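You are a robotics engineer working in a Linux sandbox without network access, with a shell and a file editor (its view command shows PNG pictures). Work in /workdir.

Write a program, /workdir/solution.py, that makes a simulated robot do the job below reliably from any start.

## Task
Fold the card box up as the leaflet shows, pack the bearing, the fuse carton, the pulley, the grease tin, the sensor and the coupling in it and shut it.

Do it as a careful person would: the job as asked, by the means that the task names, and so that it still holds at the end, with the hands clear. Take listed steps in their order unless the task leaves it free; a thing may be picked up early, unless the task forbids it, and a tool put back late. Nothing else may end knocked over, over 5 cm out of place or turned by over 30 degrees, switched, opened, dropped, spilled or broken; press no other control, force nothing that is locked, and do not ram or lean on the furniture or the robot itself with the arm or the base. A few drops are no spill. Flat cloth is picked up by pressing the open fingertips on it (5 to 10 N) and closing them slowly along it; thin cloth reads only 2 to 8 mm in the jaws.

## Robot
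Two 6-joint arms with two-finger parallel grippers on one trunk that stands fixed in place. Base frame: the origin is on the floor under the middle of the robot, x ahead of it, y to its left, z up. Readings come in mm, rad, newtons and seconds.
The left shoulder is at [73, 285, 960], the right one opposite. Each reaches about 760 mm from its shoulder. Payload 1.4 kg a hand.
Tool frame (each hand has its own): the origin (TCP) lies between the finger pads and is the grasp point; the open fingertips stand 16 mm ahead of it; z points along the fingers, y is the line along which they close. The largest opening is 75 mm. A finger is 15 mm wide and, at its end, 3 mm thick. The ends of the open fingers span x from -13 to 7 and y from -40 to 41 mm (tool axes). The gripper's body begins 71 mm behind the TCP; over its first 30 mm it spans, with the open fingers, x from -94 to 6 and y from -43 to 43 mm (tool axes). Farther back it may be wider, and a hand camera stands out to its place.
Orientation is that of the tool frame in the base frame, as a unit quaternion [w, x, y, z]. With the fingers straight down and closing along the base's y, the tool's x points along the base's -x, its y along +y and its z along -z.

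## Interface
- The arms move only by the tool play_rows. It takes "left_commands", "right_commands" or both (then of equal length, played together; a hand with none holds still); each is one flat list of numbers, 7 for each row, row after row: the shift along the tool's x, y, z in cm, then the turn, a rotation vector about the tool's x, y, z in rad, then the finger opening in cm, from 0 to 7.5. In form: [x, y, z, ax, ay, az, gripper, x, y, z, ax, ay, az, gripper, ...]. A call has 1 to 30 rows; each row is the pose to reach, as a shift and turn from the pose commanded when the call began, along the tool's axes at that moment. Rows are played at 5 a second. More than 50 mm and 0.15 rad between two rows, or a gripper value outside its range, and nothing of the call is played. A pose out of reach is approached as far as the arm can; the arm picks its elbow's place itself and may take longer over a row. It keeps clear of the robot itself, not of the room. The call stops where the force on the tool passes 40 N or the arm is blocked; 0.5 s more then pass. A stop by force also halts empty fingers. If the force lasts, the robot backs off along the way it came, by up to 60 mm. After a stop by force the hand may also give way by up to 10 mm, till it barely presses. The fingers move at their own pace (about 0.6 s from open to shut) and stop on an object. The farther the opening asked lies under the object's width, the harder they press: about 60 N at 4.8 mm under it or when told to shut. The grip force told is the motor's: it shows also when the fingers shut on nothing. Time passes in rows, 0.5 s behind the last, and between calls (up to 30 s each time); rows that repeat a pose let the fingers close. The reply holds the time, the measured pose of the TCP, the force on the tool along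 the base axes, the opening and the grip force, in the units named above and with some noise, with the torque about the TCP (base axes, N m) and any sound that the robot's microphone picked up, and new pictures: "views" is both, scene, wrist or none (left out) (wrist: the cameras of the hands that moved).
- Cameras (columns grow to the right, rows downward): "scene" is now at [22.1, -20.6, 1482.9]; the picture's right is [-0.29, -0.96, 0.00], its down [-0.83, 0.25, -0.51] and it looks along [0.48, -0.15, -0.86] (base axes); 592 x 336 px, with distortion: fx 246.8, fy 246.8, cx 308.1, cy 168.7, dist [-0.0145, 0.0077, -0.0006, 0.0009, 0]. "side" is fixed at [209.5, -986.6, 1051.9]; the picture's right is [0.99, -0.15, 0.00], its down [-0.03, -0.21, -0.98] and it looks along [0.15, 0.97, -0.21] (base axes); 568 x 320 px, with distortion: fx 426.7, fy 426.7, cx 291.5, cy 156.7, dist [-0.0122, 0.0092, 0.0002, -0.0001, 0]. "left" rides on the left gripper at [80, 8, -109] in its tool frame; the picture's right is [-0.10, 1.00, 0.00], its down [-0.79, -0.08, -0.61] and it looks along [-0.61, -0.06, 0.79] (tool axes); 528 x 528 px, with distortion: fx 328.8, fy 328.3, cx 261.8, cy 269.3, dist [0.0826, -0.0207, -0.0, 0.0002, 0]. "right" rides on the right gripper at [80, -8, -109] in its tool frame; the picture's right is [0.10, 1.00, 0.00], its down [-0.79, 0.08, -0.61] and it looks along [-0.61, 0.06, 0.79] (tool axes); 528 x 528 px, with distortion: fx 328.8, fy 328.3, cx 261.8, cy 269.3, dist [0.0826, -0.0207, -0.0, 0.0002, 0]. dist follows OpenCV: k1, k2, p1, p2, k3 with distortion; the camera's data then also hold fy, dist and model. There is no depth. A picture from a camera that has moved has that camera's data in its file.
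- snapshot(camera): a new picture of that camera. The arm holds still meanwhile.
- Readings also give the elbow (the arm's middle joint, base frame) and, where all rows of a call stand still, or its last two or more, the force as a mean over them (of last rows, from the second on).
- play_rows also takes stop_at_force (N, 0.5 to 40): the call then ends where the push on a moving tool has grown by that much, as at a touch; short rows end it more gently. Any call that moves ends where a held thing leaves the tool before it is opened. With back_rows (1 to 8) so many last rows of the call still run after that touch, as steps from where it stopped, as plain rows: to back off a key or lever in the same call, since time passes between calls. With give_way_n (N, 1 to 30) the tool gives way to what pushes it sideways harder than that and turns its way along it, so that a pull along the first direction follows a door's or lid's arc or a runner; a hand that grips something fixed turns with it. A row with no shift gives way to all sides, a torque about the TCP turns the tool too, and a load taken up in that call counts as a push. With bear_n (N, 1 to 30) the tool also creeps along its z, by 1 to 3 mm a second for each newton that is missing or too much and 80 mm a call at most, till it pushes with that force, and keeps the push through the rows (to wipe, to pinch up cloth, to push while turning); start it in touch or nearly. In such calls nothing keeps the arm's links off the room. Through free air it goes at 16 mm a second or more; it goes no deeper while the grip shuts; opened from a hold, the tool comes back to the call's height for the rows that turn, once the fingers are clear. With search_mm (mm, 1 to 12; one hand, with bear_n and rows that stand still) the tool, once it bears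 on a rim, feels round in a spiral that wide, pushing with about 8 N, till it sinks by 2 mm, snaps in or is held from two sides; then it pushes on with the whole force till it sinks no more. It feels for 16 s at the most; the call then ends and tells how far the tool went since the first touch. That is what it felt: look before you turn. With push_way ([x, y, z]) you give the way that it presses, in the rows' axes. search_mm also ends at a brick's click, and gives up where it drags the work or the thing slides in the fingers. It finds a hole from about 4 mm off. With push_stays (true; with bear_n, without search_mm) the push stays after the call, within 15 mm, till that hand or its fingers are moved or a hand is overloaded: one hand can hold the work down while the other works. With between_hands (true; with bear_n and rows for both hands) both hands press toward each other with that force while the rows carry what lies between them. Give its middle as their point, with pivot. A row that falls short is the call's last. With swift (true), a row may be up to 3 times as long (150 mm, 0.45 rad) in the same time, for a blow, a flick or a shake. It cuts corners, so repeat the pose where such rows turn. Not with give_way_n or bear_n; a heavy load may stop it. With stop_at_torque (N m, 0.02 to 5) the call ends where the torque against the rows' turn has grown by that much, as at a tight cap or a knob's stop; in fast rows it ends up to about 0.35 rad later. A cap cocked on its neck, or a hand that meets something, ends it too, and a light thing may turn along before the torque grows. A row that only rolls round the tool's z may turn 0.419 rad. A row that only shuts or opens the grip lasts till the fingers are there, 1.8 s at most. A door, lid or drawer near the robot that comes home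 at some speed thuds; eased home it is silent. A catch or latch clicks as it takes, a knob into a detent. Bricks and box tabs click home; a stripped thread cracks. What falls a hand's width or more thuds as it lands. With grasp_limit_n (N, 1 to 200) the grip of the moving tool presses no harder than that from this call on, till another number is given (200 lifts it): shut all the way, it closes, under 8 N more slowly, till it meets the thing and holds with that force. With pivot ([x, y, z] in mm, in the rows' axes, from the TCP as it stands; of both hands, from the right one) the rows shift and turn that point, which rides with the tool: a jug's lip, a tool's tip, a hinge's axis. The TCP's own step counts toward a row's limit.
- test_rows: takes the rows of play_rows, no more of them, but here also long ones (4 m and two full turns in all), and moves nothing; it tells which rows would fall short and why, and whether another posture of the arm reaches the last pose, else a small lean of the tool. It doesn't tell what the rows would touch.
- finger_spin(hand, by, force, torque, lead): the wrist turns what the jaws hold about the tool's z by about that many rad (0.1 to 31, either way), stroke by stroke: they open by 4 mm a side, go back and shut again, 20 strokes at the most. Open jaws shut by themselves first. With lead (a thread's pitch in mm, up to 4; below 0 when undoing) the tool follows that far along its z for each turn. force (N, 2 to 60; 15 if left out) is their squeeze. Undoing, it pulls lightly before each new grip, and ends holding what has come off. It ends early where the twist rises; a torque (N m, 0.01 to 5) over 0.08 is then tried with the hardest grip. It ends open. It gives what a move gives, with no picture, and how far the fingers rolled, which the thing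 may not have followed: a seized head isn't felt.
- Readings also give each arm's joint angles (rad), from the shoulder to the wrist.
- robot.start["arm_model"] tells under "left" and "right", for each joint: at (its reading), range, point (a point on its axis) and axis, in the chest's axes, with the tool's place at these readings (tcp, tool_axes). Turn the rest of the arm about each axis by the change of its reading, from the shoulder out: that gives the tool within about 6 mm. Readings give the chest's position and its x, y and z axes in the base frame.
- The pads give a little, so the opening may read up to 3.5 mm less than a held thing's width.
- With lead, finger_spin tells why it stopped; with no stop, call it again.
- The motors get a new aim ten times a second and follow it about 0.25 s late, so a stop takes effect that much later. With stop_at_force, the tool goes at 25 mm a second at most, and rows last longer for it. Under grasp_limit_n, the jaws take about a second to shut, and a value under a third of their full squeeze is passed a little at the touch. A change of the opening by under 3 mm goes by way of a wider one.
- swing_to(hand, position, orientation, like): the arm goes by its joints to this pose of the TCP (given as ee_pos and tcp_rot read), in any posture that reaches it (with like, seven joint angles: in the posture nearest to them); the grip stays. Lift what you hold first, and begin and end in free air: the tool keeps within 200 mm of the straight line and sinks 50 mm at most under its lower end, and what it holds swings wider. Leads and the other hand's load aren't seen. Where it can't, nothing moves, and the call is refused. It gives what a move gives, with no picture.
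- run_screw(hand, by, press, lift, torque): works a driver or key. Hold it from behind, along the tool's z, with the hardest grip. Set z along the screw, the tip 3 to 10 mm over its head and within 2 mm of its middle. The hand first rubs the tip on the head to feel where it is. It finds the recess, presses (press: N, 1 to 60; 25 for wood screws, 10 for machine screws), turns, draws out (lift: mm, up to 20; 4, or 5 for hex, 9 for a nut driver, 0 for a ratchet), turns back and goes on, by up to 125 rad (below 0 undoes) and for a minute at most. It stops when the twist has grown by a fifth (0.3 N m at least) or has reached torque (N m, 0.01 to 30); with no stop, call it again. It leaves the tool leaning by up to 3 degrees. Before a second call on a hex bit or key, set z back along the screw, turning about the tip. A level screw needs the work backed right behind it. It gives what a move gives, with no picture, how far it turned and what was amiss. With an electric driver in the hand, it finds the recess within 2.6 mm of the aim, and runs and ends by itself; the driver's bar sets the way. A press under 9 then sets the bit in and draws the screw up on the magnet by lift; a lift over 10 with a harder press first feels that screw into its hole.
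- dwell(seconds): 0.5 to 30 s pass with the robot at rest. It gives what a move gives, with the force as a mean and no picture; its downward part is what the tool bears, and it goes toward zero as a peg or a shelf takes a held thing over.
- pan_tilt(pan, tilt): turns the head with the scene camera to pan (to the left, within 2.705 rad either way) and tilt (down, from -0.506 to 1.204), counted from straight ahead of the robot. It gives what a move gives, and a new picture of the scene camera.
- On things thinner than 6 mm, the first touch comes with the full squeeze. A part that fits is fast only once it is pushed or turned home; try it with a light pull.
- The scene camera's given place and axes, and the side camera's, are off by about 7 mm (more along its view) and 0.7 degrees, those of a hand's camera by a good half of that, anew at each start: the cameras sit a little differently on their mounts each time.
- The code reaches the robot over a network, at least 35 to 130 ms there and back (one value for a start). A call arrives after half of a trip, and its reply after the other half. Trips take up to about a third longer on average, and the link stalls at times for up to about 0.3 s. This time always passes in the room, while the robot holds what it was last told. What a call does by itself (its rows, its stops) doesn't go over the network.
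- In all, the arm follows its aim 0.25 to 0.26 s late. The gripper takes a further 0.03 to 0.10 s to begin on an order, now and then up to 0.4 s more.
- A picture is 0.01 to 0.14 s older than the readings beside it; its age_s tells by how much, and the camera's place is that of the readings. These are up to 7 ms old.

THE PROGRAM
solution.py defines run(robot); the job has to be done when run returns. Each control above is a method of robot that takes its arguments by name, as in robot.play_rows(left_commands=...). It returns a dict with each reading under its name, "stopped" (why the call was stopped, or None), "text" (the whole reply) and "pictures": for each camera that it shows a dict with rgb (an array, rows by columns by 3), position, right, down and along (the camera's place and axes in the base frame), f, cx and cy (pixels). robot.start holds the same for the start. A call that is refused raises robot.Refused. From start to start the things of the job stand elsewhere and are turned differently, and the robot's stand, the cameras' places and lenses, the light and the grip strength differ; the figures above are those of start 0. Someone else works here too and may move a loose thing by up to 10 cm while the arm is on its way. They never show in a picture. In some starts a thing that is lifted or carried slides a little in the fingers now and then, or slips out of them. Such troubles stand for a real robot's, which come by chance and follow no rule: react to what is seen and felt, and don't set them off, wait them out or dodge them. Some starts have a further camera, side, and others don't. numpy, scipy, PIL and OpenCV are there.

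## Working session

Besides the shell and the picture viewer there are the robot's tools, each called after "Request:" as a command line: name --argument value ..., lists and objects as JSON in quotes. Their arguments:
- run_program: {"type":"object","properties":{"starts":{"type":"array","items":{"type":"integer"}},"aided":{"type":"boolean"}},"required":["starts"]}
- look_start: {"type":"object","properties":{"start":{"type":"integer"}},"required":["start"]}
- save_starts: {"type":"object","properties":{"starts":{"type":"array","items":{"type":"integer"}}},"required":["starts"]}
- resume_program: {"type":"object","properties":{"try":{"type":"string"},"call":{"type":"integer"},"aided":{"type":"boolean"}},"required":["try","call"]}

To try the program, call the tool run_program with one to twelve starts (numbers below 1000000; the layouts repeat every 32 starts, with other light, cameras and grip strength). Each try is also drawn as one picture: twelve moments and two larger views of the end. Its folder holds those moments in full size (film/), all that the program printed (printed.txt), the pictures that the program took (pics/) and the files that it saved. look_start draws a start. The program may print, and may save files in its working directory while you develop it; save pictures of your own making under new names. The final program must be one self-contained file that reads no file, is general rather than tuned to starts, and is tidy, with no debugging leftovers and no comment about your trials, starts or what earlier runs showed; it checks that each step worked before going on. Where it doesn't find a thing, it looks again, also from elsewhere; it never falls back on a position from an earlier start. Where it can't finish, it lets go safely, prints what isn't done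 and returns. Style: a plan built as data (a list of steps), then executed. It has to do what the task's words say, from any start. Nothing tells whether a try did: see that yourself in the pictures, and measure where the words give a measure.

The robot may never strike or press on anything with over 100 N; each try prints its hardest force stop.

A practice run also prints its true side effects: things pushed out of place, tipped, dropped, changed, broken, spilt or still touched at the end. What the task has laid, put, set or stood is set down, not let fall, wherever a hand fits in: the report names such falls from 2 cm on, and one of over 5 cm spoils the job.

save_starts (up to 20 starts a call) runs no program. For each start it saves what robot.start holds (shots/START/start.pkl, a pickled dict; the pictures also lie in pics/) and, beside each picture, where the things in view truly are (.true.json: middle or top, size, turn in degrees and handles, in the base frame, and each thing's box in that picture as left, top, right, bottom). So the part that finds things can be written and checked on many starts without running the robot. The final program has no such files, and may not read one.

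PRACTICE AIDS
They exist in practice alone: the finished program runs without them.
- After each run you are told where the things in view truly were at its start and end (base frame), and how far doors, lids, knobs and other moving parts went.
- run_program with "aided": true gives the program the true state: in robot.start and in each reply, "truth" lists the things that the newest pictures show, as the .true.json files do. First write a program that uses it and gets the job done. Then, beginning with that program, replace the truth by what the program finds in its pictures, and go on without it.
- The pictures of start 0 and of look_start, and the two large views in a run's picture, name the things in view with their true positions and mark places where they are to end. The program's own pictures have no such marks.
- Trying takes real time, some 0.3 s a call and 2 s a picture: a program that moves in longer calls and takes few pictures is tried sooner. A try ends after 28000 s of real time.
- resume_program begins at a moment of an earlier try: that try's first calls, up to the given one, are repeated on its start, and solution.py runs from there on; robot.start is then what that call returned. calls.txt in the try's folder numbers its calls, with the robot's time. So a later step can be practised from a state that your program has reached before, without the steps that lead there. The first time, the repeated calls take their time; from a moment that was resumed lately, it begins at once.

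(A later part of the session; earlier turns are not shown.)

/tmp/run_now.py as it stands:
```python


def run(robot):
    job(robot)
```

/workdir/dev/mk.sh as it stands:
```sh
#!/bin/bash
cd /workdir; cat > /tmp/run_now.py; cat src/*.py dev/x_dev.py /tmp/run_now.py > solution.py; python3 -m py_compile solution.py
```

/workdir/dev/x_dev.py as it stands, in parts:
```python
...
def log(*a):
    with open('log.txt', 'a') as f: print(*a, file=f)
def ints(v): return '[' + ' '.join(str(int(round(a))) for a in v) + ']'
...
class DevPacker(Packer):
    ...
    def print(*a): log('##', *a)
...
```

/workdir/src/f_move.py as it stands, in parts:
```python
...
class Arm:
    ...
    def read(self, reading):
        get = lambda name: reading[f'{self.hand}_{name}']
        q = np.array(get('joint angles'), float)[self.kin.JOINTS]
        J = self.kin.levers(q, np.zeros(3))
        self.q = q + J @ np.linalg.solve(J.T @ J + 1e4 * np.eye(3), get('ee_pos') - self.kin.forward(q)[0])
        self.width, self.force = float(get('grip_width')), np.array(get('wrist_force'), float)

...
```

```bash
cd /workdir; sed -n 361,720p src/i_fold.py; cat dev/fake.py dev/lib.py
```

```text
        (p, R), angles = self.cell.at(self.hand), self.world.angles()
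        angle = (Crease(fold, angles).angle(p) + 90) % 360 - 90
        for _ in range(8):
            angle += overlap(finger_balls(p - FLEX * force, R, self.cell.arms[self.hand].grip), fold, {**angles, fold: angle})
        return angle

    def push(self, fold, end=140, radius=38):
        """Push a side round its crease from behind with the shut fingertips, far enough for it to stay upright."""
        angles = self.world.angles()
        crease, start, settled = Crease(fold, angles), angles[fold], .59 * end
        place, lean, swing, roll = grid((0, -30, 30), (25, 35, 45), (-55, -30, 0, 30, 55), range(0, 360, 45))
        R, first = leaning(rz(swing) @ crease.out, lean, rz(roll) @ crease.out), max(start - 14, 6)

        def way(angle, share, pace=9.):
            ahead = crease.way(angle + 90)
            p = crease.at(angle, radius, place) - ahead * col(CARD / 2 + extent(R, ahead))
            if angle > 70:
                p -= ahead * col(np.maximum(0, overlap(finger_balls(p, R, 0), fold, {**angles, fold: angle})))
            p[:, 2] = np.maximum(p[:, 2], 4 + extent(R, -EZ))
            return Way(p, R, 0., ahead * share * moment(fold) / radius, {fold: max(angle, start)}, pace)

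        arc = [way(a, np.clip((a - start + 5) / 20, 0, 1), 12) for a in np.linspace(first, end - 7, 2 + int((end - first) / 16))]
        entry = arc[0]._replace(p=arc[0].p + 28 * crease.out, force=NO_FORCE, pace=15)
        leave = [way(a, share, 20)._replace(folds={fold: max(a, settled)}) for a, share in zip(np.linspace(end, settled - 22, 5)[1:], (.6, .3, 0, 0))]
        leave.append(leave[-1]._replace(p=leave[-1].p + 40 * EZ + 10 * crease.out))
        shank = (crease.at(end, radius, place) - way(end, 1).p) @ crease.way(end + 90) - extent(R, crease.way(end + 90))
        cost = abs(place) / 100 + .3 * (roll % 180 != 90) + shank / 8 + abs(lean - 35) / 40 + abs(swing) / 80
        self.begin(Stroke(cost, [entry._replace(p=entry.p + 40 * EZ), entry, *arc, way(end, 1), *leave], [fold], self.on_base(20)))
        self.work(entry, *arc)
        aimed = end - 7
        for _ in range(3):
            short = end - self.reached(fold, arc[-1].force)
            if short < 1.5:
                break
            aimed += min(short, 12)
            self.work(way(aimed, 1))
        self.cell.wait(10)
        self.note(f'reached {self.reached(fold, arc[-1].force):.1f}', way(aimed, 1))
        self.work(*leave)
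        self.world.assume(**{fold: settled})

    def settle(self, way, axes=(1, 1, 1)):
        """Go to a waypoint, and make good what the arm falls short of it."""
        self.work(way)
        self.work(way._replace(p=way.p - np.clip(self.error(way), -8, 8) * axes))

    def curl(self, away=36, low=5, wait=10):
        """Raise the front wall by its flap, pinch the flap, and carry it back down so that the wall top is creased."""
        angles = self.world.angles()
        edge = Edge('front', angles, 101.2, (0, -15, 15), 45)
        crease, start = edge.crease, angles['front'] + angles['top'] / 2

        def pinch(angle, lean, grip, push, up=3., pace=9.):
            p = crease.at(angle, 49.2, edge.place) + col(up + 5 * abs(sin(edge.tilt))) * crease.way(90 - lean)
            return Way(p, edge.axes(lean), grip, push * crease.way(angle + 90), {'front': angle, 'top': 90 - lean - angle}, pace)

        entry = [edge.way(start, 9, height, NO_FORCE, 12) for height in (25, -10)]
        rise = edge.lift(start, 76, 5, 10)
        around, grasp = pinch(80, 8, 14., 2), pinch(82, 6, 0., 2)
        carry = [pinch(*row) for row in ((86, -12, 0., 2), (70, -20, 0., -2), (45, -away * .7, 0., -5), (22, -away * .9, 0., -7), (low, -away, 0., -8))]
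        back = [pinch(25, -away * .9, 0., -3), pinch(38, -away * .7, 0., 0)]
        leave = [pinch(36, -20, 26., 0), pinch(36, -20, 26., 0, 70, 15)]
        self.begin(Stroke(edge.cost, [*entry, *rise, around, *carry, *back, *leave], FRONT, self.on_base(20)))
        self.work(*entry)
        self.work(*rise)
        self.settle(around, EZ)
        self.note('around', around)
        self.shift[2] = self.cell.here(self.hand).p[2] - pick(around, self.choice).p[2]
        self.work(grasp, grasp)
        self.note('grasp', grasp)
        self.shift[2] = 0
        for w in carry:
            self.work(w)
            self.note('curl', w)
        self.cell.call('dwell', seconds=wait)
        for ways in back, leave:
            self.work(*ways)
            self.note('curl', ways[-1])
        self.world.assume(front=44, top=52, inner=0)

    def roll(self):
        """Push the flap over the ears and down with one finger, while the other finger backs the front wall."""
        angles = self.world.angles()
        edge = Edge('front', angles, 0, (0, -12, 12), 45)
        crease, start, bent = edge.crease, angles['front'], angles['top'] + angles['inner']

        def on_flap(front, total, radius):
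            hinge = crease.at(front, 49.2, edge.place) + 6.8 * crease.way(front + min(total, 88))
            return hinge + radius * crease.way(front + total) - CARD / 2 * crease.way(front + total + 90)

        def folds(front, total):
            return {'front': max(front, start), 'top': min(total, 88), 'inner': max(total - 88, 0)}

        def pushing(front, total, force):
            tip = on_flap(front, total, 26) - 3 * crease.way(front + total + 90) - 54 * crease.way(156)
            return edge.pad(tip, 24, 54., vec(0, *force), folds(front, total))

        def rolling(front, total, height, force):
            back = crease.at(front, height, edge.place) - CARD / 2 * crease.way(front + 90)
            _, y, z = (on_flap(front, total, 33) - back)[0]
            return edge.pad(back, np.degrees(np.arctan2(z, y)), np.hypot(y, z), vec(0, *force), folds(front, total), 6.)

        rise = [pushing(start - 8, bent, (0, 0)), pushing(start, bent, (0, 0)), pushing(62, bent + 5, (1, -.5)),
                pushing(76, bent + 12, (2, -1.5)), pushing(86, max(bent + 15, 66), (2, -4))]
        above = rise[0]._replace(p=rise[0].p + 50 * EZ, pace=15)
        def squeezing(lean, gap, grip, height=17, down=0.):
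            p = crease.at(90, height, edge.place) + (gap - CARD) / 2 * EY
            return Way(p, edge.axes(lean), grip, vec(0, 2, -down), folds(90, 180), 6.)

        over = [rolling(*row) for row in ((88, 85, 35, (2, -6)), (89, 105, 29, (2, -8)), (89, 125, 24, (2, -7)), (90, 145, 20, (2, -4)))]
        rock = [squeezing(-8, 24, 24.), squeezing(-22, 14, 24.), squeezing(0, 10, 24.), squeezing(0, 10, 24., 65)._replace(force=NO_FORCE, pace=15)]
        self.begin(Stroke(edge.cost, [above, *rise, *over, *rock], FRONT, self.on_base(18)))
        self.work(*rise, *over, rock[0])
        self.cell.heard = ''
        for lean in (-8, -14, -20, -26, 0, -14, -22, -28):
            self.work(squeezing(lean, 14, 3., down=4))
            self.note(f"rock {lean}", rock[0])
            if 'click' in self.cell.heard:
                break
        self.work(*(way._replace(force=NO_FORCE) for way in (squeezing(lean, 14, 24.), *rock[2:])))
        self.world.assume(**ROLLED if 'click' in self.cell.heard else dict(front=55, top=70, inner=30))

    def raise_back(self, tip=13):
        """Tip the box by its front wall, pinch a wing with the other hand, and carry the lid up round the back crease."""
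        crease, pivot = Crease('back', self.world.angles()), vec(0, -78, 0)
        side, slope, swing, flip = grid((1, -1), (30, 38, 22), (0, 15, 30, 45), (1, -1))
        out = vec(side * cos(slope), 0, sin(slope))
        R = aim(-out * col(cos(swing)) - EY * col(sin(swing)), col(flip) * EY)
        p = vec(side * 88, 198, CARD / 2) + 15 * out

        def way(angle, share):
            Q = rx(angle)
            return Way(crease.origin + (p - crease.origin) @ Q.T, Q @ R, 0., share * moment('back') / 49 * crease.way(angle + 90), {'back': angle}, 14)

        def tipped(way):
            return way._replace(p=pivot + (way.p - pivot) @ rx(tip).T, R=rx(tip) @ way.R)

        entry = [tipped(Way(p + vec(side * beyond, 0, height), R, grip, NO_FORCE, {'back': 24}, 12))
                 for beyond, height, grip in ((45, 35, 50.), (45, -12, 50.), (0, -12, 50.), (0, -4, 0.), (0, -4, 0.))]
        arc = [way(*row) for row in ((26, .4), (42, .6), (58, .8), (74, .9), (88, 1.2))]
        back = [way(70, .4), way(53, 0)]
        leave = [back[-1]._replace(p=back[-1].p - beyond * back[-1].R[..., 2], grip=30.) for beyond in (0, 60)]
        self.begin(Stroke(abs(slope - 30) / 30 + abs(swing - 15) / 60, [*entry[:3], *arc, *leave], carried_by('back'), partial(self.pinches, ['front'])))
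        self.cell.move({self.holder: [tipped(self.holding)._replace(force=-2 * EZ)]})
        self.cell.move({self.hand: [pick(way, self.choice) for way in entry]})
        self.note('pinched', entry[-1])
        self.work(*arc[:3])
        self.note('rising', arc[2])
        self.work(*arc[3:])
        self.cell.wait(8)
        self.note('risen', arc[-1])
        self.work(*back, *leave)
        self.world.assume(back=40, lid=0)

    def twist(self, ear, end=148, radius=36):
        """Fold an ear: the fingers fork its top edge and the wrist turns it round its crease.

        The wrist cannot roll all the way with the ear; for the rest the fork is opened wider."""
        angles, side = self.world.angles(), PANELS[ear][0]
        start, settled, place = angles[ear], .59 * end, 121 if side == 'side_r' else -121
        flip, tilt, lean = grid((1, -1), (0, -12, 12, -24, 24), (0, -7, 7))

        def layout(first, lag):
            def way(angle, play=1.5, lift=0., wall=88., push=0., pace=12.):
                crease, facing = Crease(ear, {**angles, side: wall}), np.clip(angle, first, end - lag)
                up = crease.along * np.sign(crease.along[2])
                R = aim(-up, col(flip) * crease.way(facing)) @ rx(lean) @ ry(tilt)
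                return Way(crease.at(angle, radius, place) + lift * up, R, CARD + play + 26 * abs(sin(facing - angle)),
                           push * crease.way(angle + 90), {side: wall, ear: angle}, pace)

            entry = [way(start, 26, 50, angles[side], pace=15), way(start, 26, 0, angles[side])]
            arc = [way(a, push=moment(ear) / radius) for a in ((first + max(start, 0)) / 2, *np.linspace(max(first, start), end - lag, 6), end)]
            back = [way(a) for a in np.linspace(end - 18, settled, 3)]
            return entry + arc, back, [way(settled, 16), way(settled, 16, 50, pace=15)]

        layouts = [layout(*lags) for lags in ((24, 18), (42, 18), (12, 36), (50, 36))]
        arc, back, leave = layouts[self.begin(*(Stroke(np.square(tilt / 30) + abs(lean) / 14, arc + leave, [ear], self.on_base(12)) for arc, _, leave in layouts))]
        self.work(*arc)
        self.cell.wait(8)
        self.note('twisted', arc[-1])
        self.work(*back, *leave)
        self.world.assume(**{ear: settled})

    def wring(self, fold, end=161, radius=31, place=235):
        """Fold a wing of the raised lid: the fingers pinch it from above and the wrist turns it round its crease."""
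        angles = self.world.angles()
        crease, start, settled = Crease(fold, angles), angles[fold], .59 * end
        tilt, ahead = grid((20, 12, 4, 28), (20, 32, 44))

        def way(angle, grip, lead=0., lift=0., pace=12.):
            R = aim(-crease.along, -crease.way(angle + lead)) @ ry(tilt)
            return Way(crease.at(angle, radius, place + lift), R, grip, NO_FORCE, {fold: np.max(angle), 'tuck': -45 * (np.max(angle) > 125)}, pace)

        first = max(start, 44)
        lead = np.maximum(ahead - start, 0)
        entry = [way(start, 48., lead, 55, 15), way(start, 48., lead)]
        grasp = [way(start + lead / 2, 22., lead / 2), way(start + lead, 0.)]
        arc = [way(angle, 0.) for angle in np.linspace(first + 10, end, 7)]
        back = [way(angle, 0.) for angle in np.linspace(end - 18, settled, 3)]
        leave = [way(settled, 20.), way(settled, 20., 0, 55, 15)]
        self.begin(Stroke(abs(tilt - 20) / 30 + ahead / 100, [*entry, *arc, *leave], [fold, 'lid', 'tuck'], self.on_base(16)))
        self.work(*entry, *grasp)
        self.note('pinched', grasp[-1])
        self.work(*arc[:3])
        self.note('wringing', arc[2])
        self.work(*arc[3:])
        self.cell.wait(8)
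        self.note('wrung', arc[-1])
        self.work(*back, *leave)
        self.world.assume(**{fold: settled})

    def bend_tuck(self, end=118):
        """Pinch the tuck and turn it forward; the lid is lowered meanwhile, which spares the wrist."""
        angles = self.world.angles()
        place, flip, tilt = grid((0, -20, 20), (1, -1), (0, -15, 15, -30, 30))
        slope = angles['back'] + angles['lid']

        def way(tuck, grip, lowered=0., ahead=0., lift=0., pace=12.):
            folds = {'back': angles['back'] - lowered * .55, 'lid': angles['lid'] - lowered * .45, 'tuck': tuck}
            crease = Crease('tuck', {**angles, **folds})
            R = aim(-crease.way(tuck + ahead), col(flip) * EX) @ ry(tilt)
            return Way(crease.at(tuck, 14 + lift + 5 * abs(sin(tilt)), place), R, grip, NO_FORCE, folds, pace)

        start, lowered, settled = angles['tuck'], max(slope - 28, 0), .59 * end
        ahead = max(30 - start, 0)
        entry = [way(start, 60., 0, ahead, 70, 15), way(start, 60., 0, ahead)]
        grasp = [way(start + ahead / 2, 25., 0, ahead / 2), way(start + ahead, 0.)]
        arc = [way(start + ahead + t * (end - start - ahead), 0., t * lowered) for t in np.linspace(0, 1, 6)]
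        back = [way(settled + 20, 0., lowered / 2), way(settled, 0., -8)]
        leave = [way(settled, 26.), way(settled, 26., 0, 0, 60, 15)]
        self.begin(Stroke(np.square(tilt / 30) + abs(place) / 100, [*entry, *arc, *back, *leave], ['tuck', 'lid'], self.on_base(14)))
        self.work(*entry, *grasp, grasp[-1])
        self.note('pinched', grasp[-1])
        self.work(*arc)
        self.cell.wait(6)
        self.note('bent', arc[-1])
        self.work(*back, *leave)
        self.world.assume(tuck=settled)

    def shut(self, squeeze=112):
        """Straddle the lid's edge: one finger pushes the lid over, the other bends the tuck in behind the front wall."""
        angles = self.world.angles()
        place, flip, tilt, swing = grid((0, -20, 20), (1, -1), (0, -12, 12, -24, 24, -34, 34), (0, -20, 20))

        def way(rear, lean, grip, force, folds, pace=12.):
            """The waypoint with the rear pad's tip at a point, and the wrist leaning toward the front."""
            p = rear - grip / 2 * vec(0, cos(lean), sin(lean)) + vec(place, 0, 4 * abs(sin(tilt)))
            return Way(p, rx(lean) @ rz(swing) @ aim(-EZ, col(flip) * EX) @ ry(tilt), grip, force, folds, pace)

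        def hooked(back, lid, force):
            folds = {'back': back, 'lid': lid}
            corner = Crease('lid', folds).at(lid, 144.3, 0)
            return way(corner + vec(0, 2, -30), 0, 75., -force * EY, folds)

        def on_lid(lid, radius):
            crease = Crease('lid', {'back': 90})
            return crease.at(lid, radius, 0) - CARD / 2 * crease.way(lid + 90), crease.way(lid + 90)

        def pressing(lid, lean, force, off=0., pace=10.):
            rear, ahead = on_lid(lid, np.interp(lid, (20, 56, 80, 86), (112, 102, 102, 112)))
            return way(rear - off * ahead, lean, 75., force * ahead, {'back': 90, 'lid': lid}, pace)

        def guiding(lid, tuck, lean, force):
            folds = {'back': 90, 'lid': lid, 'tuck': tuck}
            (rear, ahead), crease = on_lid(lid, 102), Crease('tuck', folds)
            face = -crease.way(tuck + 90)
            grip = ((crease.origin - rear) @ face + CARD / 2) / (vec(0, -cos(lean), -sin(lean)) @ face)
            return way(rear, lean, grip, force * ahead + (tuck - angles['tuck']) / 12 * EY, folds, 6.)

        start, bent = angles['back'], angles['lid']
        first = hooked(start, bent, 0)
        entry = [first._replace(p=first.p + vec(0, 18, height), pace=15) for height in (85, 0)]
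        rise = [hooked(start + t * (90 - start), bent + t * 8, 1.3 * t) for t in np.linspace(0, 1, 5)]
        over = [pressing(lid, lean, 1.8) for lid, lean in ((22, 0), (34, 0), (46, 3), (56, 7)) if lid > min(bent + 8, 50)]
        guide = [pressing(64, 10, 1.8), guiding(64, 92, 10, 1.8), guiding(64, squeeze, 10, 1.8), guiding(72, squeeze, 14, 1.8), guiding(78, squeeze - 4, 16, 2)]
        down = [pressing(80, 4, 2, 0, 6), pressing(86, 4, 4, 0, 5), pressing(91, 4, 5, 0, 5)]
        leave = [pressing(90, 4, 0), pressing(90, 4, 0, 15, 6), pressing(90, 4, 0, 60)]
        held = [*entry, *rise, *over, *guide]
        self.begin(Stroke(np.square(tilt / 30) + abs(place) / 100 + abs(swing) / 30, [*held, *down, *leave], ['lid', 'tuck', *FRONT], self.corners, len(held)))
        self.work(*entry, *rise, *over)
        self.note('over', over[-1])
        for w in guide:
            self.work(w)
            self.note('guide', w)
        self.let_go()
        for w in down:
            self.work(w)
            self.note('down', w)
        self.cell.wait(12)
        self.note('pressed', down[-1])
        for w in leave:
            self.work(w)
            self.note('leave', w)
        self.world.assume(back=88, lid=91, tuck=88, wing_r=90, wing_l=90, ear_br=90, ear_bl=90)

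    def carry(self, poses, walls):
        """Slide the box over the table through poses (x, y, turn), holding it by a wall."""
        Rb, tb = self.world.box()
        cost, pinch, touching = self.pinches(walls)
        pinch = pinch._replace(force=NO_FORCE)
        slide = []
        for *place, yaw in poses:
            Q, t = Rb.T @ rz(yaw), (vec(*place, tb[2]) - tb) @ Rb
            slide.append(Way(pinch.p @ Q.T + t + EZ, Q @ pinch.R, 0., NO_FORCE, None, 16))
        entry = [pinch._replace(p=pinch.p + height * EZ, grip=30., pace=12) for height in (55, 0)]
        for count in range(len(slide), 0, -max(len(slide) // 5, 1)):
            leave = [slide[count - 1]._replace(p=slide[count - 1].p + height * EZ, grip=30.) for height in (0, 55)]
            price, *chosen = self.choose(Stroke(cost, [*entry, *slide[:count], *leave], touching))
            if np.isfinite(price):
                break
        else:
            raise Trouble('no hand can slide the box')
        self.engage(*chosen, entry[0])
        self.work(*entry, pinch, pinch)
        self.note('pinched', pinch)
        self.work(*slide[:count], slide[count - 1])
        self.note('slid', slide[count - 1])
        self.work(*leave)
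        self.world.pose = poses[count - 1]

    def drag(self, poses):
        """Slide the box over the table through poses (x, y, turn), with the open fingertips pressed on its base."""
        Rb, tb = self.world.box()
        x, y, tilt, roll = grid((0, -25, 25), (0, -25, 25), (0, -15, 15, -30, 30), range(0, 360, 20))
        R = rz(roll) @ DOWN @ ry(tilt)
        press = Way(vec(x, y, CARD + extent(R, -EZ)), R, 66., -13 * EZ, pace=3)
        slide, last = [], np.zeros(3)
        for *place, yaw in poses:
            Q, t = Rb.T @ rz(yaw), (vec(*place, tb[2]) - tb) @ Rb
            slide.append(Way(press.p @ Q.T + t, Q @ R, 66., press.force + 4.8 * (t - last) / (np.linalg.norm(t - last) + 1), None, 14))
            last = t
        above = press._replace(p=press.p + 60 * EZ, force=NO_FORCE, pace=15)
        free = slide[-1]._replace(force=NO_FORCE)
        price, *chosen = self.choose(Stroke(np.hypot(x, y) / 100 + abs(tilt) / 60, [above, press, *slide], ['base']))
        if not np.isfinite(price):
            raise Trouble('no hand can slide the blank')
        self.engage(*chosen, above)
        self.work(above._replace(p=press.p + 6 * EZ), press._replace(force=NO_FORCE), press._replace(force=-2 * EZ), press, *slide, free._replace(force=press.force))
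        self.note('slid', free)
        self.work(free, free._replace(p=free.p + 4 * EZ, force=EZ), free._replace(p=free.p + 60 * EZ))
        self.world.pose = poses[-1]

    def note(self, *what):
        pass
"""Dry run on a robot that follows its commands; the looks are replaced by the truth of a layout."""
import sys, os, re, pickle, runpy, json, glob, numpy as np, time
os.environ['DRY'] = '1'; S = sys.argv[1]; os.makedirs(f'/tmp/dry{S}', exist_ok=True); os.chdir(f'/tmp/dry{S}'); open('log.txt', 'w')
exec(compile(open('/workdir/solution.py').read(), 'solution.py', 'exec'))
st = pickle.load(open(f'/workdir/shots/{S}/start.pkl', 'rb'))
T = {t['name']: t for f in glob.glob(f'/workdir/shots/{S}/pics/*.true.json') for t in json.load(open(f))['things']}
class Fake:
    start = st; t = 0
    def reply(self):
        c = Fake.cell; r = dict(time_s=round(self.t, 1), text='time_s', stopped=None, pictures=st['pictures'], truth=[])
        for h, a in c.arms.items():
            q = np.zeros(7); q[a.kin.JOINTS] = a.goal
            r.update({h + '_joint angles': q, h + '_ee_pos': a.kin.forward(a.goal)[0], h + '_grip_width': max(a.grip, 30 * Fake.part), h + '_wrist_force': np.zeros(3), h + '_grasp_force': 0})
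        return r
    part = 0
    def play_rows(self, **kw):
        Fake.part = {30: 1, 200: 0}.get(kw.get('grasp_limit_n'), Fake.part)
        rows = [np.reshape(v, (-1, 7)) for k, v in kw.items() if k.endswith('commands')]; self.t += .2 * len(rows[0]) + .65; return self.reply()
    def dwell(self, seconds): self.t += seconds; return self.reply()
    def __getattr__(self, n): return lambda **kw: self.reply()
call = Dev.call
def spy(self, n, **kw): Fake.cell = self; self.heard = 'click'; return call(self, n, **kw)
Dev.call = spy
def bearings(self):
    c = self.cell; c.park(*HANDS); b = T['card box']; self.world.pose = (*b['centre'][:2], b['yaw'])
    c.lying = {n: Sighting(1, vec(*T[n]['centre'][:2], 744), T[n]['yaw']) for n in PARTS if n in T}
    G = {n: vec(a, b, 0) for n, (a, b) in zip(PARTS, [(-45, -80), (45, -80), (-45, 0), (45, 0), (-45, 80), (45, 80)])}
    if len(c.lying) < 2: raise Trouble('layout unknown')
    P = np.array([s.foot for s in c.lying.values()]); Q = np.array([G[n] for n in c.lying])
    yaw = min(np.arange(0, 360, 1.), key=lambda a: np.var(P - Q @ rz(a).T, 0).sum()); mid = (P - Q @ rz(yaw).T).mean(0)
    c.lying = {n: c.lying.get(n, Sighting(1, mid + rz(yaw) @ G[n], yaw)) for n in PARTS}
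    self.tray = Sighting(1, vec(*mid[:2], TABLE), yaw); c.blocks['tray'] = prism(self.tray.foot + rim(*TRAY_SIZE) @ rz(yaw).T, 2, 752, yaw)
    L = json.load(open('/workdir/dev/leaflets.json')).get(S, [645, 556, -70])
    c.blocks['leaflet'] = prism(vec(*L[:2], 0) + rim(424, 150) @ rz(L[2]).T, 20, 1015)
Lookout.get_bearings = bearings
World.fit = lambda self, pic: (100, 1.); World.scan = World.fit_fingers = lambda *a: None; World.misfits = lambda *a: []
Lookout.picture = lambda self, camera: self.cell.call('snapshot', camera=camera) and None; DevLookout.picture = Lookout.picture
Lookout.take_stock = lambda *a: None; Lookout.sight = lambda self, hand, name, last: last
t = time.time(); run(Fake()); print('cpu', time.time() - t)
import os, json, glob, pickle, time, sys; os.chdir('/workdir')
for f in sorted(glob.glob('src/*.py')) + ['dev/x_dev.py']: exec(compile(open(f).read(), f, 'exec'))
def things(s):
    out = {}
    for f in glob.glob(f'shots/{s}/pics/*.true.json'):
        for t in json.load(open(f))['things']: out[t['name']] = t
    return out
def kins(d):
    kin = {}
    for h in HANDS: kin[h] = Kinematics.__new__(Kinematics); kin[h].__dict__.update(d['kin'][h])
    return kin
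class FakeArm(Arm):
    slack = 0
    def __init__(self, hand, world, d):
        self.hand, self.world, self.kin = hand, world, world.kin[hand]
        self.q = d['q'][hand]; self.width = d.get('width', {}).get(hand, 30.); self.slack = d['slack'] if hand == d['camera'] else 0
def load(path, world):
    d = pickle.load(open(path, 'rb'))
    pic = Picture(d['camera'], d['data'], {h: FakeArm(h, world, d) for h in HANDS}); pic.raw = d['data']['rgb']; pic.truth = d['truth'] or []
    return pic
def true_angles(truth): return {SHORT[t['name']]: t['now'] for t in truth if t['name'] in SHORT}
def true_pose(truth):
    b = [t for t in truth if t['name'] == 'card box']
    return b and [*b[0]['centre'][:2], b[0]['yaw']]
def draw(world, pic, scale=1):
    im = pic.raw.copy(); im[pic.hidden > 0] = im[pic.hidden > 0] * [1, 1, 1] // 2 + [0, 0, 50]
    im = cv2.resize(im, None, fx=scale, fy=scale, interpolation=cv2.INTER_CUBIC)
    R, eye = world.view(pic); e, gain, resp, shown = world.measure(pic, R, eye, contours(eye, world.angles()), np.linspace(-1, 1, 3))
    for uv, r, s, oc in zip(pic.pixels((e.p - eye) @ R), resp.max(1) if len(resp) else [], shown[:, 1], e.on_card):
        cv2.circle(im, tuple(np.int32(((uv + .5) * scale - .5) * 8)), 9, (90, 90, 90) if not s else (255, 0, 0) if r < .03 else (0, 255, 255) if oc else (0, 255, 0), -1, cv2.LINE_AA, 3)
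    return im
def sheet(ims, cols, path='/tmp/m.png'):
    h, w = max(i.shape[0] for i in ims), max(i.shape[1] for i in ims); W = np.zeros((h * -(-len(ims) // cols), w * cols, 3), np.uint8)
    for k, i in enumerate(ims): W[k // cols * h:k // cols * h + i.shape[0], k % cols * w:k % cols * w + i.shape[1]] = i
    Image.fromarray(W).save(path)
```

```bash
cd /workdir; python3 - <<'E'
import re
s=open('dev/x_dev.py').read()
s=s.replace("""    with open('log.txt', 'a') as f: print(*a, file=f)""","""    with open('log.txt', 'a') as f: f.write(' '.join(map(str, a)) + '\\n')""")
open('dev/x_dev.py','w').write(s)
E
printf '\n\ndef run(robot):\n    job(robot)\n' | dev/mk.sh; export OMP_NUM_THREADS=1 OPENBLAS_NUM_THREADS=1; timeout 500 python3 -u dev/fake.py 30; grep -v "settle\|glance\|^  [0-9]" /tmp/dry30/log.txt | cut -c1-220
```

```text
DONE 492 1158.0
cpu 63.876200437545776
calibrated 41 54.7 {'bearing': '[550 -186 744]', 'fuse carton': '[461 -174 744]', 'pulley': '[539 -265 744]', 'grease tin': '[450 -253 744]', 'sensor': '[524 -344 744]', 'coupling': '[439 -332 744]'} Sighting(score=1, fo
SURVEY 42 t 55 cpu 3 [422 59 -92] None  lying 6 packed 0
== lift the right side
  station [422 59 -92]1.2 1 0.6s
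> 42 right p [127 0 33] z [-14 0 -99] x [0 -100 0] hold [-18 0 3] [11 18 -98] [85 -52 0] -20
SURVEY 64 t 107 cpu 4 [422 59 -92] None side_r:23 lying 6 packed 0
== raise the right side
  station [422 59 -92]1.4 1 0.6s
> 64 right p [158 -30 46] z [-57 0 -82] x [52 -77 -36] hold [-18 0 4] [11 18 -98] [24 -96 -15] -20
SURVEY 83 t 156 cpu 6 [422 59 -92] None side_r:83 lying 6 packed 0
== lift the left side
  station [422 59 -92]1.2 1 0.8s
> 83 left p [-127 0 33] z [14 0 -99] x [0 -100 0] hold [36 0 5] [-30 28 -91] [67 -63 -41] -20
SURVEY 105 t 208 cpu 7 [422 59 -92] None side_r:83 side_l:23 lying 6 packed 0
== raise the left side
  station [422 59 -92]0.7 1 0.4s
> 105 left p [-158 0 45] z [57 0 -82] x [0 -100 0] hold [0 0 4] [-15 14 -98] [2 -99 -15] -20
SURVEY 124 t 259 cpu 9 [422 59 -92] None side_r:83 side_l:83 lying 6 packed 0
== fold the back right ear in
  station [422 59 -92]1.4 1 0.4s
> 124 right p [102 109 80] z [-21 19 -96] x [37 -89 -26] hold [-54 0 5] [21 35 -91] [26 -92 -29] -12
SURVEY 142 t 309 cpu 10 [422 59 -92] None side_r:83 side_l:83 ear_br:87 lying 6 packed 0
== fold the front right ear in
  station [422 59 -92]1.2 1 0.6s
> 142 right p [102 -109 80] z [-21 -19 -96] x [37 89 -26] hold [-54 44 4] [31 4 -95] [-51 -83 -21] -12
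SURVEY 160 t 361 cpu 11 [422 59 -92] None side_r:83 side_l:83 ear_fr:87 ear_br:87 lying 6 packed 0
== fold the front left ear in
  station [422 59 -92]1.9 1 0.6s
> 160 left p [-102 -109 80] z [13 0 -99] x [-66 74 -9] hold [36 22 5] [-57 -7 -82] [67 -63 -41] -12
SURVEY 178 t 412 cpu 13 [422 59 -92] None side_r:83 side_l:83 ear_fr:87 ear_fl:87 ear_br:87 lying 6 packed 0
== fold the back left ear in
  station [422 59 -92]1.5 1 0.4s
> 178 left p [-102 109 80] z [21 19 -96] x [-37 -89 -26] hold [36 -22 5] [-41 38 -83] [-6 -92 -40] -12
SURVEY 196 t 465 cpu 14 [422 59 -92] None side_r:83 side_l:83 ear_fr:87 ear_fl:87 ear_br:87 ear_bl:87 lying 6 packed 0
== lift the front wall
  station [422 59 -92]1.9 1 3.2s
> 196 left p [0 -164 34] z [17 14 -98] x [-98 2 -17] hold [36 0 5] [-44 -19 -88] [71 -67 -21] -20
SURVEY 218 t 516 cpu 18 [422 59 -92] None side_r:83 side_l:83 ear_fr:87 ear_fl:87 ear_br:87 ear_bl:87 front:10 lying 6 packed 0
== raise the front wall
  station [422 59 -92]2.4 1 3.4s
> 218 left p [-15 -161 49] z [62 11 -78] x [-79 9 -61] hold [54 0 4] [-31 -4 -95] [71 -67 -21] -20
SURVEY 246 t 578 cpu 23 [422 59 -92] None side_r:83 side_l:83 ear_fr:87 ear_fl:87 ear_br:87 ear_bl:87 front:44 top:52 lying 6 packed 0
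== roll the front wall over the ears
  station [422 59 -92]2.5 1 3.2s
> 246 left p [-12 -147 102] z [62 32 -72] x [-79 25 -56] hold [36 22 5] [-57 -7 -82] [67 -63 -41] -18
SURVEY 264 t 621 cpu 27 [422 59 -92] None ear_br:87 ear_bl:87 lying 6 packed 0
== raise the back wall
> 264 left p [0 -73 86] z [0 0 -100] x [-100 0 0]
  station [422 59 -92]inf [422 119 -114]0.3 [452 44 -54]inf [422 164 -122]0.3 4 0.9s
## raise the back wall: the box had to be slid to a better place
SURVEY 277 t 648 cpu 29 [422 119 -114] None ear_br:87 ear_bl:87 lying 6 packed 0
== raise the back wall
  station [422 119 -114]0.3 1 0.1s
> 277 right p [146 181 105] z [-84 -14 -53] x [22 -97 -9] hold [0 -73 32] [0 0 -100] [100 0 0] -5
SURVEY 298 t 701 cpu 29 [422 119 -114] None ear_br:87 ear_bl:87 back:40 lying 6 packed 0
== bend the right wing
> 298 left p [25 -73 86] z [0 0 -100] x [100 0 0]
  station [422 119 -114]inf [497 89 163]0.6 [497 134 163]0.5 3 1.2s
## bend the right wing: the box had to be slid to a better place
SURVEY 311 t 730 cpu 31 [497 134 163] None ear_br:87 ear_bl:87 back:40 lying 6 packed 0
== bend the right wing
  station [497 134 163]0.5 1 0.3s
> 311 right p [119 240 139] z [-32 -64 -69] x [-88 47 -3] hold [0 0 4] [-21 1 -98] [98 -7 -21] -16
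SURVEY 331 t 785 cpu 33 [497 134 163] None ear_br:87 ear_bl:87 back:40 wing_r:95 lying 6 packed 0
== bend the left wing
  station [497 134 163]1.2 1 0.4s
> 331 right p [-119 240 139] z [15 -66 -74] x [70 60 -39] hold [0 0 4] [-21 1 -98] [98 -7 -21] -16
SURVEY 351 t 839 cpu 34 [497 134 163] None ear_br:87 ear_bl:87 back:40 wing_r:95 wing_l:95 lying 6 packed 0
== bend the tuck
> 351 left p [92 0 86] z [0 -26 -97] x [0 97 -26]
  station [497 134 163]inf [437 89 13]1.1 [467 89 28]2.2 3 1.7s
## bend the tuck: the box had to be slid to a better place
SURVEY 365 t 873 cpu 36 [437 89 13] None ear_br:87 ear_bl:87 back:40 wing_r:95 wing_l:95 lying 6 packed 0
== bend the tuck
  station [437 89 13]1.1 1 0.4s
> 365 left p [0 290 181] z [26 -33 -91] x [-97 -9 -24] hold [-54 -22 5] [34 22 -91] [-93 24 -29] -14
SURVEY 384 t 923 cpu 38 [437 89 13] None ear_br:87 ear_bl:87 back:40 wing_r:95 wing_l:95 tuck:70 lying 6 packed 0
== pack the bearing
> 384 left p [0 -73 86] z [26 0 -97] x [-97 0 -26]
  station [437 89 13]inf [407 89 13]inf [392 89 -9]4.4 [392 89 -32]3.1 [407 134 13]inf [392 134 -9]inf [407 44 13]2.8 [392 44 -9]2.8 [407 89 5]inf [377 89 13]4.1 [392 134 -32]inf [392 44 -32]2.2 41 20.3s
## pack the bearing: the box had to be slid to a better place
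SURVEY 391 t 939 cpu 58 [362 89 -32] None ear_br:87 ear_bl:87 back:40 wing_r:95 wing_l:95 tuck:70 lying 6 packed 0
== pack the bearing
  station [362 89 -32]2.1 1 0.8s
SURVEY 403 t 966 cpu 59 [362 89 -32] None ear_br:87 ear_bl:87 back:40 wing_r:95 wing_l:95 tuck:70 lying 5 packed 1
== pack the fuse carton
  station [362 89 -32]2.1 1 0.7s
SURVEY 415 t 990 cpu 60 [362 89 -32] None ear_br:87 ear_bl:87 back:40 wing_r:95 wing_l:95 tuck:70 lying 4 packed 2
== pack the pulley
  station [362 89 -32]2.1 1 0.4s
SURVEY 427 t 1016 cpu 61 [362 89 -32] None ear_br:87 ear_bl:87 back:40 wing_r:95 wing_l:95 tuck:70 lying 3 packed 3
== pack the grease tin
  station [362 89 -32]2.1 1 0.4s
SURVEY 439 t 1042 cpu 62 [362 89 -32] None ear_br:87 ear_bl:87 back:40 wing_r:95 wing_l:95 tuck:70 lying 2 packed 4
== pack the sensor
  station [362 89 -32]1.3 1 0.3s
SURVEY 451 t 1067 cpu 62 [362 89 -32] None ear_br:87 ear_bl:87 back:40 wing_r:95 wing_l:95 tuck:70 lying 1 packed 5
== pack the coupling
  station [362 89 -32]1.4 1 0.1s
SURVEY 463 t 1091 cpu 63 [362 89 -32] None ear_br:87 ear_bl:87 back:40 wing_r:95 wing_l:95 tuck:70 lying 0 packed 6
== shut the lid
  station [362 89 -32]1.9 1 0.5s
> 463 left p [0 207 182] z [21 0 -98] x [-98 0 -21] hold [74 -74 54] [-55 46 -69] [-75 -63 18] -15
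SURVEY 492 t 1158 cpu 64 [362 89 -32] None ear_br:90 ear_bl:90 back:88 lid:91 wing_r:90 wing_l:90 tuck:88 lying 0 packed 6
```

```bash
cd /workdir; cat > dev/dry.sh <<'E'
#!/bin/bash
# dry runs of several layouts, one after the other
export OMP_NUM_THREADS=1 OPENBLAS_NUM_THREADS=1
for s in "$@"; do echo "$s: $(timeout 900 python3 -u /workdir/dev/fake.py $s 2>&1 | tail -3 | tr '\n' ' ')"; done
E
chmod +x dev/dry.sh; nohup dev/dry.sh 0 18 21 28 4 5 12 8 10 > /tmp/dry_a.txt 2>&1 &
cat dev/last.sh; cat dev/leaflets.json
```

```text
#!/bin/bash
cd /workdir; d=$(ls -d runs/* | tail -1); echo $d; grep -v "stops so far: [0-9]*'\]" $d/printed.txt | cut -c1-260; date
{}
```

Request:
run_program --starts '[30,1,2]' --aided true

```text
start 30: the program ran to its end; ended at 1317 s after 537 calls; force stops 0; side effects: none; picture: runs/061_start30/film.png
truly, at the start (base frame, mm): card box middle [422.0, 59.0, 741.0], turned -92.0 degrees; bearing middle [550.0, -186.0, 752.0], turned 177.0 degrees; card box inside top [424.0, 59.0, 743.0], turned -92.0 degrees; fuse carton middle [461.0, -174.0, 753.0], turned 168.0 degrees; pulley middle [539.0, -265.0, 754.0], turned 172.0 degrees; grease tin middle [450.0, -253.0, 753.0], turned -176.0 degrees; sensor middle [524.0, -344.0, 753.0], turned 175.0 degrees; coupling middle [439.0, -332.0, 755.0], turned 172.0 degrees; card box inner wall middle [265.0, 65.0, 741.0], turned to 0.0 degrees (shut 90.0, open 0.0); card box wall top middle [293.0, 64.0, 741.0], turned to -0.0 degrees (shut 90.0, open 0.0); card box front wall middle [321.0, 63.0, 741.0], turned to -0.0 degrees (shut 90.0, open 0.0); card box right front ear middle [316.0, -53.0, 741.0], turned to -0.0 degrees (shut 90.0, open 0.0); card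 box right side middle [418.0, -57.0, 741.0], turned to 0.0 degrees (shut 90.0, open 0.0); card box left front ear middle [323.0, 179.0, 741.0], turned to -0.0 degrees (shut 90.0, open 0.0); spares tray middle [495.0, -259.0, 746.0], turned 172.0 degrees; card box left side middle [426.0, 176.0, 741.0], turned to 0.0 degrees (shut 90.0, open 0.0)
truly, at the end (base frame, mm): card box middle [435.0, 97.0, 742.0], turned -107.0 degrees; bearing middle [550.0, -186.0, 752.0], turned 177.0 degrees; card box inside top [437.0, 97.0, 743.0], turned -107.0 degrees; fuse carton middle [461.0, -174.0, 753.0], turned 168.0 degrees; pulley middle [539.0, -265.0, 754.0], turned 172.0 degrees; grease tin middle [450.0, -253.0, 753.0], turned -176.0 degrees; sensor middle [524.0, -344.0, 753.0], turned 175.0 degrees; coupling middle [439.0, -332.0, 755.0], turned 172.0 degrees; card box left front ear middle [381.0, 184.0, 771.0], turned to 83.2 degrees (shut 90.0, open 0.0)
truly, parts that move: card box inner wall turns from 90 (shut) to 0 (open) degrees: 0 at the start, 0 to 0.9 on the way, 0.7 at the end; card box wall top turns from 90 (shut) to 0 (open) degrees: -0 at the start, -0 to 0.7 on the way, 0.5 at the end; card box front wall turns from 90 (shut) to 0 (open) degrees: -0 at the start, -0 to 0.2 on the way, -0 at the end; card box right front ear turns from 90 (shut) to 0 (open) degrees: -0 at the start, -1 to 137.6 on the way, 81 at the end; card box right side turns from 90 (shut) to 0 (open) degrees: 0 at the start, 0 to 138.2 on the way, 81.3 at the end; card box left front ear turns from 90 (shut) to 0 (open) degrees: -0 at the start, -11.1 to 141.2 on the way, 83.2 at the end; card box left side turns from 90 (shut) to 0 (open) degrees: 0 at the start, 0 to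 139.9 on the way, 79.5 at the end; card box right back ear turns from 90 (shut) to 0 (open) degrees: 0 at the start, -7.6 to 145.9 on the way, 85.7 at the end
FAILED could not lift the front wall 537 1317.2

start 1: the program ran to its end; ended at 859 s after 364 calls; force stops 0; side effects: none; picture: runs/061_start1/film.png
truly, at the start (base frame, mm): card box middle [307.0, 73.0, 741.0], turned -76.0 degrees; bearing middle [477.0, -325.0, 752.0], turned 88.0 degrees; card box inside top [309.0, 73.0, 743.0], turned -76.0 degrees; fuse carton middle [488.0, -236.0, 753.0], turned 79.0 degrees; pulley middle [398.0, -316.0, 754.0], turned 83.0 degrees; grease tin middle [408.0, -226.0, 753.0], turned 95.0 degrees; sensor middle [318.0, -302.0, 753.0], turned 86.0 degrees; coupling middle [329.0, -217.0, 755.0], turned 83.0 degrees; card box right front ear middle [236.0, -65.0, 741.0], turned to -0.0 degrees (shut 90.0, open 0.0); card box right side middle [336.0, -40.0, 741.0], turned to 0.0 degrees (shut 90.0, open 0.0); card box front wall middle [209.0, 48.0, 741.0], turned to -0.0 degrees (shut 90.0, open 0.0); card box wall top middle [182.0, 41.0, 741.0], turned to -0.0 degrees (shut 90.0, open 0.0); card box inner wall middle [155.0, 34.0, 741.0], turned to -0.0 degrees (shut 90.0, open 0.0); card box right back ear middle [433.0, -15.0, 741.0], turned to 0.0 degrees (shut 90.0, open 0.0); spares tray middle [403.0, -271.0, 746.0], turned 83.0 degrees; card box back wall middle [405.0, 98.0, 741.0], turned to -0.0 degrees (shut 90.0, open 0.0)
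truly, at the end (base frame, mm): card box middle [310.0, 73.0, 741.0], turned -76.0 degrees; bearing middle [477.0, -325.0, 752.0], turned 88.0 degrees; card box inside top [312.0, 74.0, 743.0], turned -76.0 degrees; fuse carton middle [488.0, -236.0, 753.0], turned 79.0 degrees; pulley middle [398.0, -316.0, 754.0], turned 83.0 degrees; grease tin middle [408.0, -226.0, 753.0], turned 95.0 degrees; sensor middle [318.0, -302.0, 753.0], turned 86.0 degrees; coupling middle [329.0, -217.0, 755.0], turned 83.0 degrees; spares tray middle [403.0, -271.0, 746.0], turned 83.0 degrees; card box left side middle [282.0, 186.0, 742.0], turned to 0.1 degrees (shut 90.0, open 0.0); card box left front ear middle [183.0, 161.0, 742.0], turned to -0.0 degrees (shut 90.0, open 0.0); card box left back ear middle [380.0, 210.0, 742.0], turned to 0.1 degrees (shut 90.0, open 0.0); card box leaflet middle [599.0, 590.0, 873.0], turned -73.0 degrees
truly, parts that move: card box right front ear turns from 90 (shut) to 0 (open) degrees: -0 at the start, -9.9 to -0 on the way, -0.6 at the end; card box right side turns from 90 (shut) to 0 (open) degrees: 0 at the start, 0 to 139.3 on the way, 82.4 at the end; card box front wall turns from 90 (shut) to 0 (open) degrees: -0 at the start, -0 to -0 on the way, 0 at the end; card box wall top turns from 90 (shut) to 0 (open) degrees: -0 at the start, -0 to -0 on the way, -0 at the end; card box inner wall turns from 90 (shut) to 0 (open) degrees: -0 at the start, -0 to -0 on the way, -0 at the end; card box right back ear turns from 90 (shut) to 0 (open) degrees: 0 at the start, -9.9 to 0.1 on the way, -0.6 at the end; card box back wall turns from 90 (shut) to 0 (open) degrees: -0 at the start, -0 to 0.1 on the way, 0.1 at the end; card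 box left side turns from 90 (shut) to 0 (open) degrees: 0 at the start, 0 to 0.2 on the way, 0.1 at the end
FAILED could not lift the left side 364 859.1

start 2: the program ran to its end; ended at 1039 s after 437 calls; force stops 1, the hardest at 40 N; side effects: none; picture: runs/061_start2/film.png
truly, at the start (base frame, mm): card box middle [349.0, 152.0, 741.0], turned -64.0 degrees; bearing middle [319.0, -141.0, 752.0], turned -87.0 degrees; card box inside top [350.0, 152.0, 743.0], turned -64.0 degrees; fuse carton middle [317.0, -231.0, 753.0], turned -96.0 degrees; pulley middle [399.0, -143.0, 754.0], turned -92.0 degrees; grease tin middle [396.0, -233.0, 753.0], turned -80.0 degrees; sensor middle [479.0, -150.0, 753.0], turned -89.0 degrees; coupling middle [476.0, -236.0, 755.0], turned -92.0 degrees; card box front wall middle [258.0, 107.0, 741.0], turned to -0.0 degrees (shut 90.0, open 0.0); card box right side middle [400.0, 47.0, 741.0], turned to 0.0 degrees (shut 90.0, open 0.0); card box right front ear middle [308.0, 2.0, 741.0], turned to -0.0 degrees (shut 90.0, open 0.0); card box wall top middle [233.0, 95.0, 741.0], turned to -0.0 degrees (shut 90.0, open 0.0); spares tray middle [398.0, -188.0, 746.0], turned -92.0 degrees; card box inner wall middle [208.0, 83.0, 741.0], turned to -0.0 degrees (shut 90.0, open 0.0); card box back wall middle [440.0, 196.0, 741.0], turned to -0.0 degrees (shut 90.0, open 0.0); card box right back ear middle [490.0, 92.0, 741.0], turned to 0.0 degrees (shut 90.0, open 0.0)
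truly, at the end (base frame, mm): card box middle [467.0, 88.0, 741.0], turned -100.0 degrees; bearing middle [319.0, -141.0, 752.0], turned -87.0 degrees; card box inside top [469.0, 87.0, 743.0], turned -100.0 degrees; fuse carton middle [317.0, -231.0, 753.0], turned -96.0 degrees; pulley middle [399.0, -143.0, 754.0], turned -92.0 degrees; grease tin middle [396.0, -233.0, 753.0], turned -80.0 degrees; sensor middle [479.0, -150.0, 753.0], turned -89.0 degrees; coupling middle [476.0, -236.0, 755.0], turned -92.0 degrees; card box leaflet middle [589.0, 599.0, 873.0], turned -106.0 degrees
truly, parts that move: card box front wall turns from 90 (shut) to 0 (open) degrees: -0 at the start, -0 to 0.9 on the way, 0 at the end; card box right side turns from 90 (shut) to 0 (open) degrees: 0 at the start, 0 to 139.3 on the way, 80.5 at the end; card box right front ear turns from 90 (shut) to 0 (open) degrees: -0 at the start, -9.9 to 138.4 on the way, 81.6 at the end; card box wall top turns from 90 (shut) to 0 (open) degrees: -0 at the start, -0 to 0.7 on the way, 0.7 at the end; card box inner wall turns from 90 (shut) to 0 (open) degrees: -0 at the start, -0 to 0.9 on the way, 0.9 at the end; card box back wall turns from 90 (shut) to 0 (open) degrees: -0 at the start, -0 to 0.6 on the way, 0 at the end; card box right back ear turns from 90 (shut) to 0 (open) degrees: 0 at the start, -9.9 to 142.8 on the way, 84 at the end; card box left side turns from 90 (shut) to 0 (open) degrees: 0 at the start, 0 to 140.1 on the way, 80.2 at the end
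FAILED could not lift the front wall 437 1039.4
```

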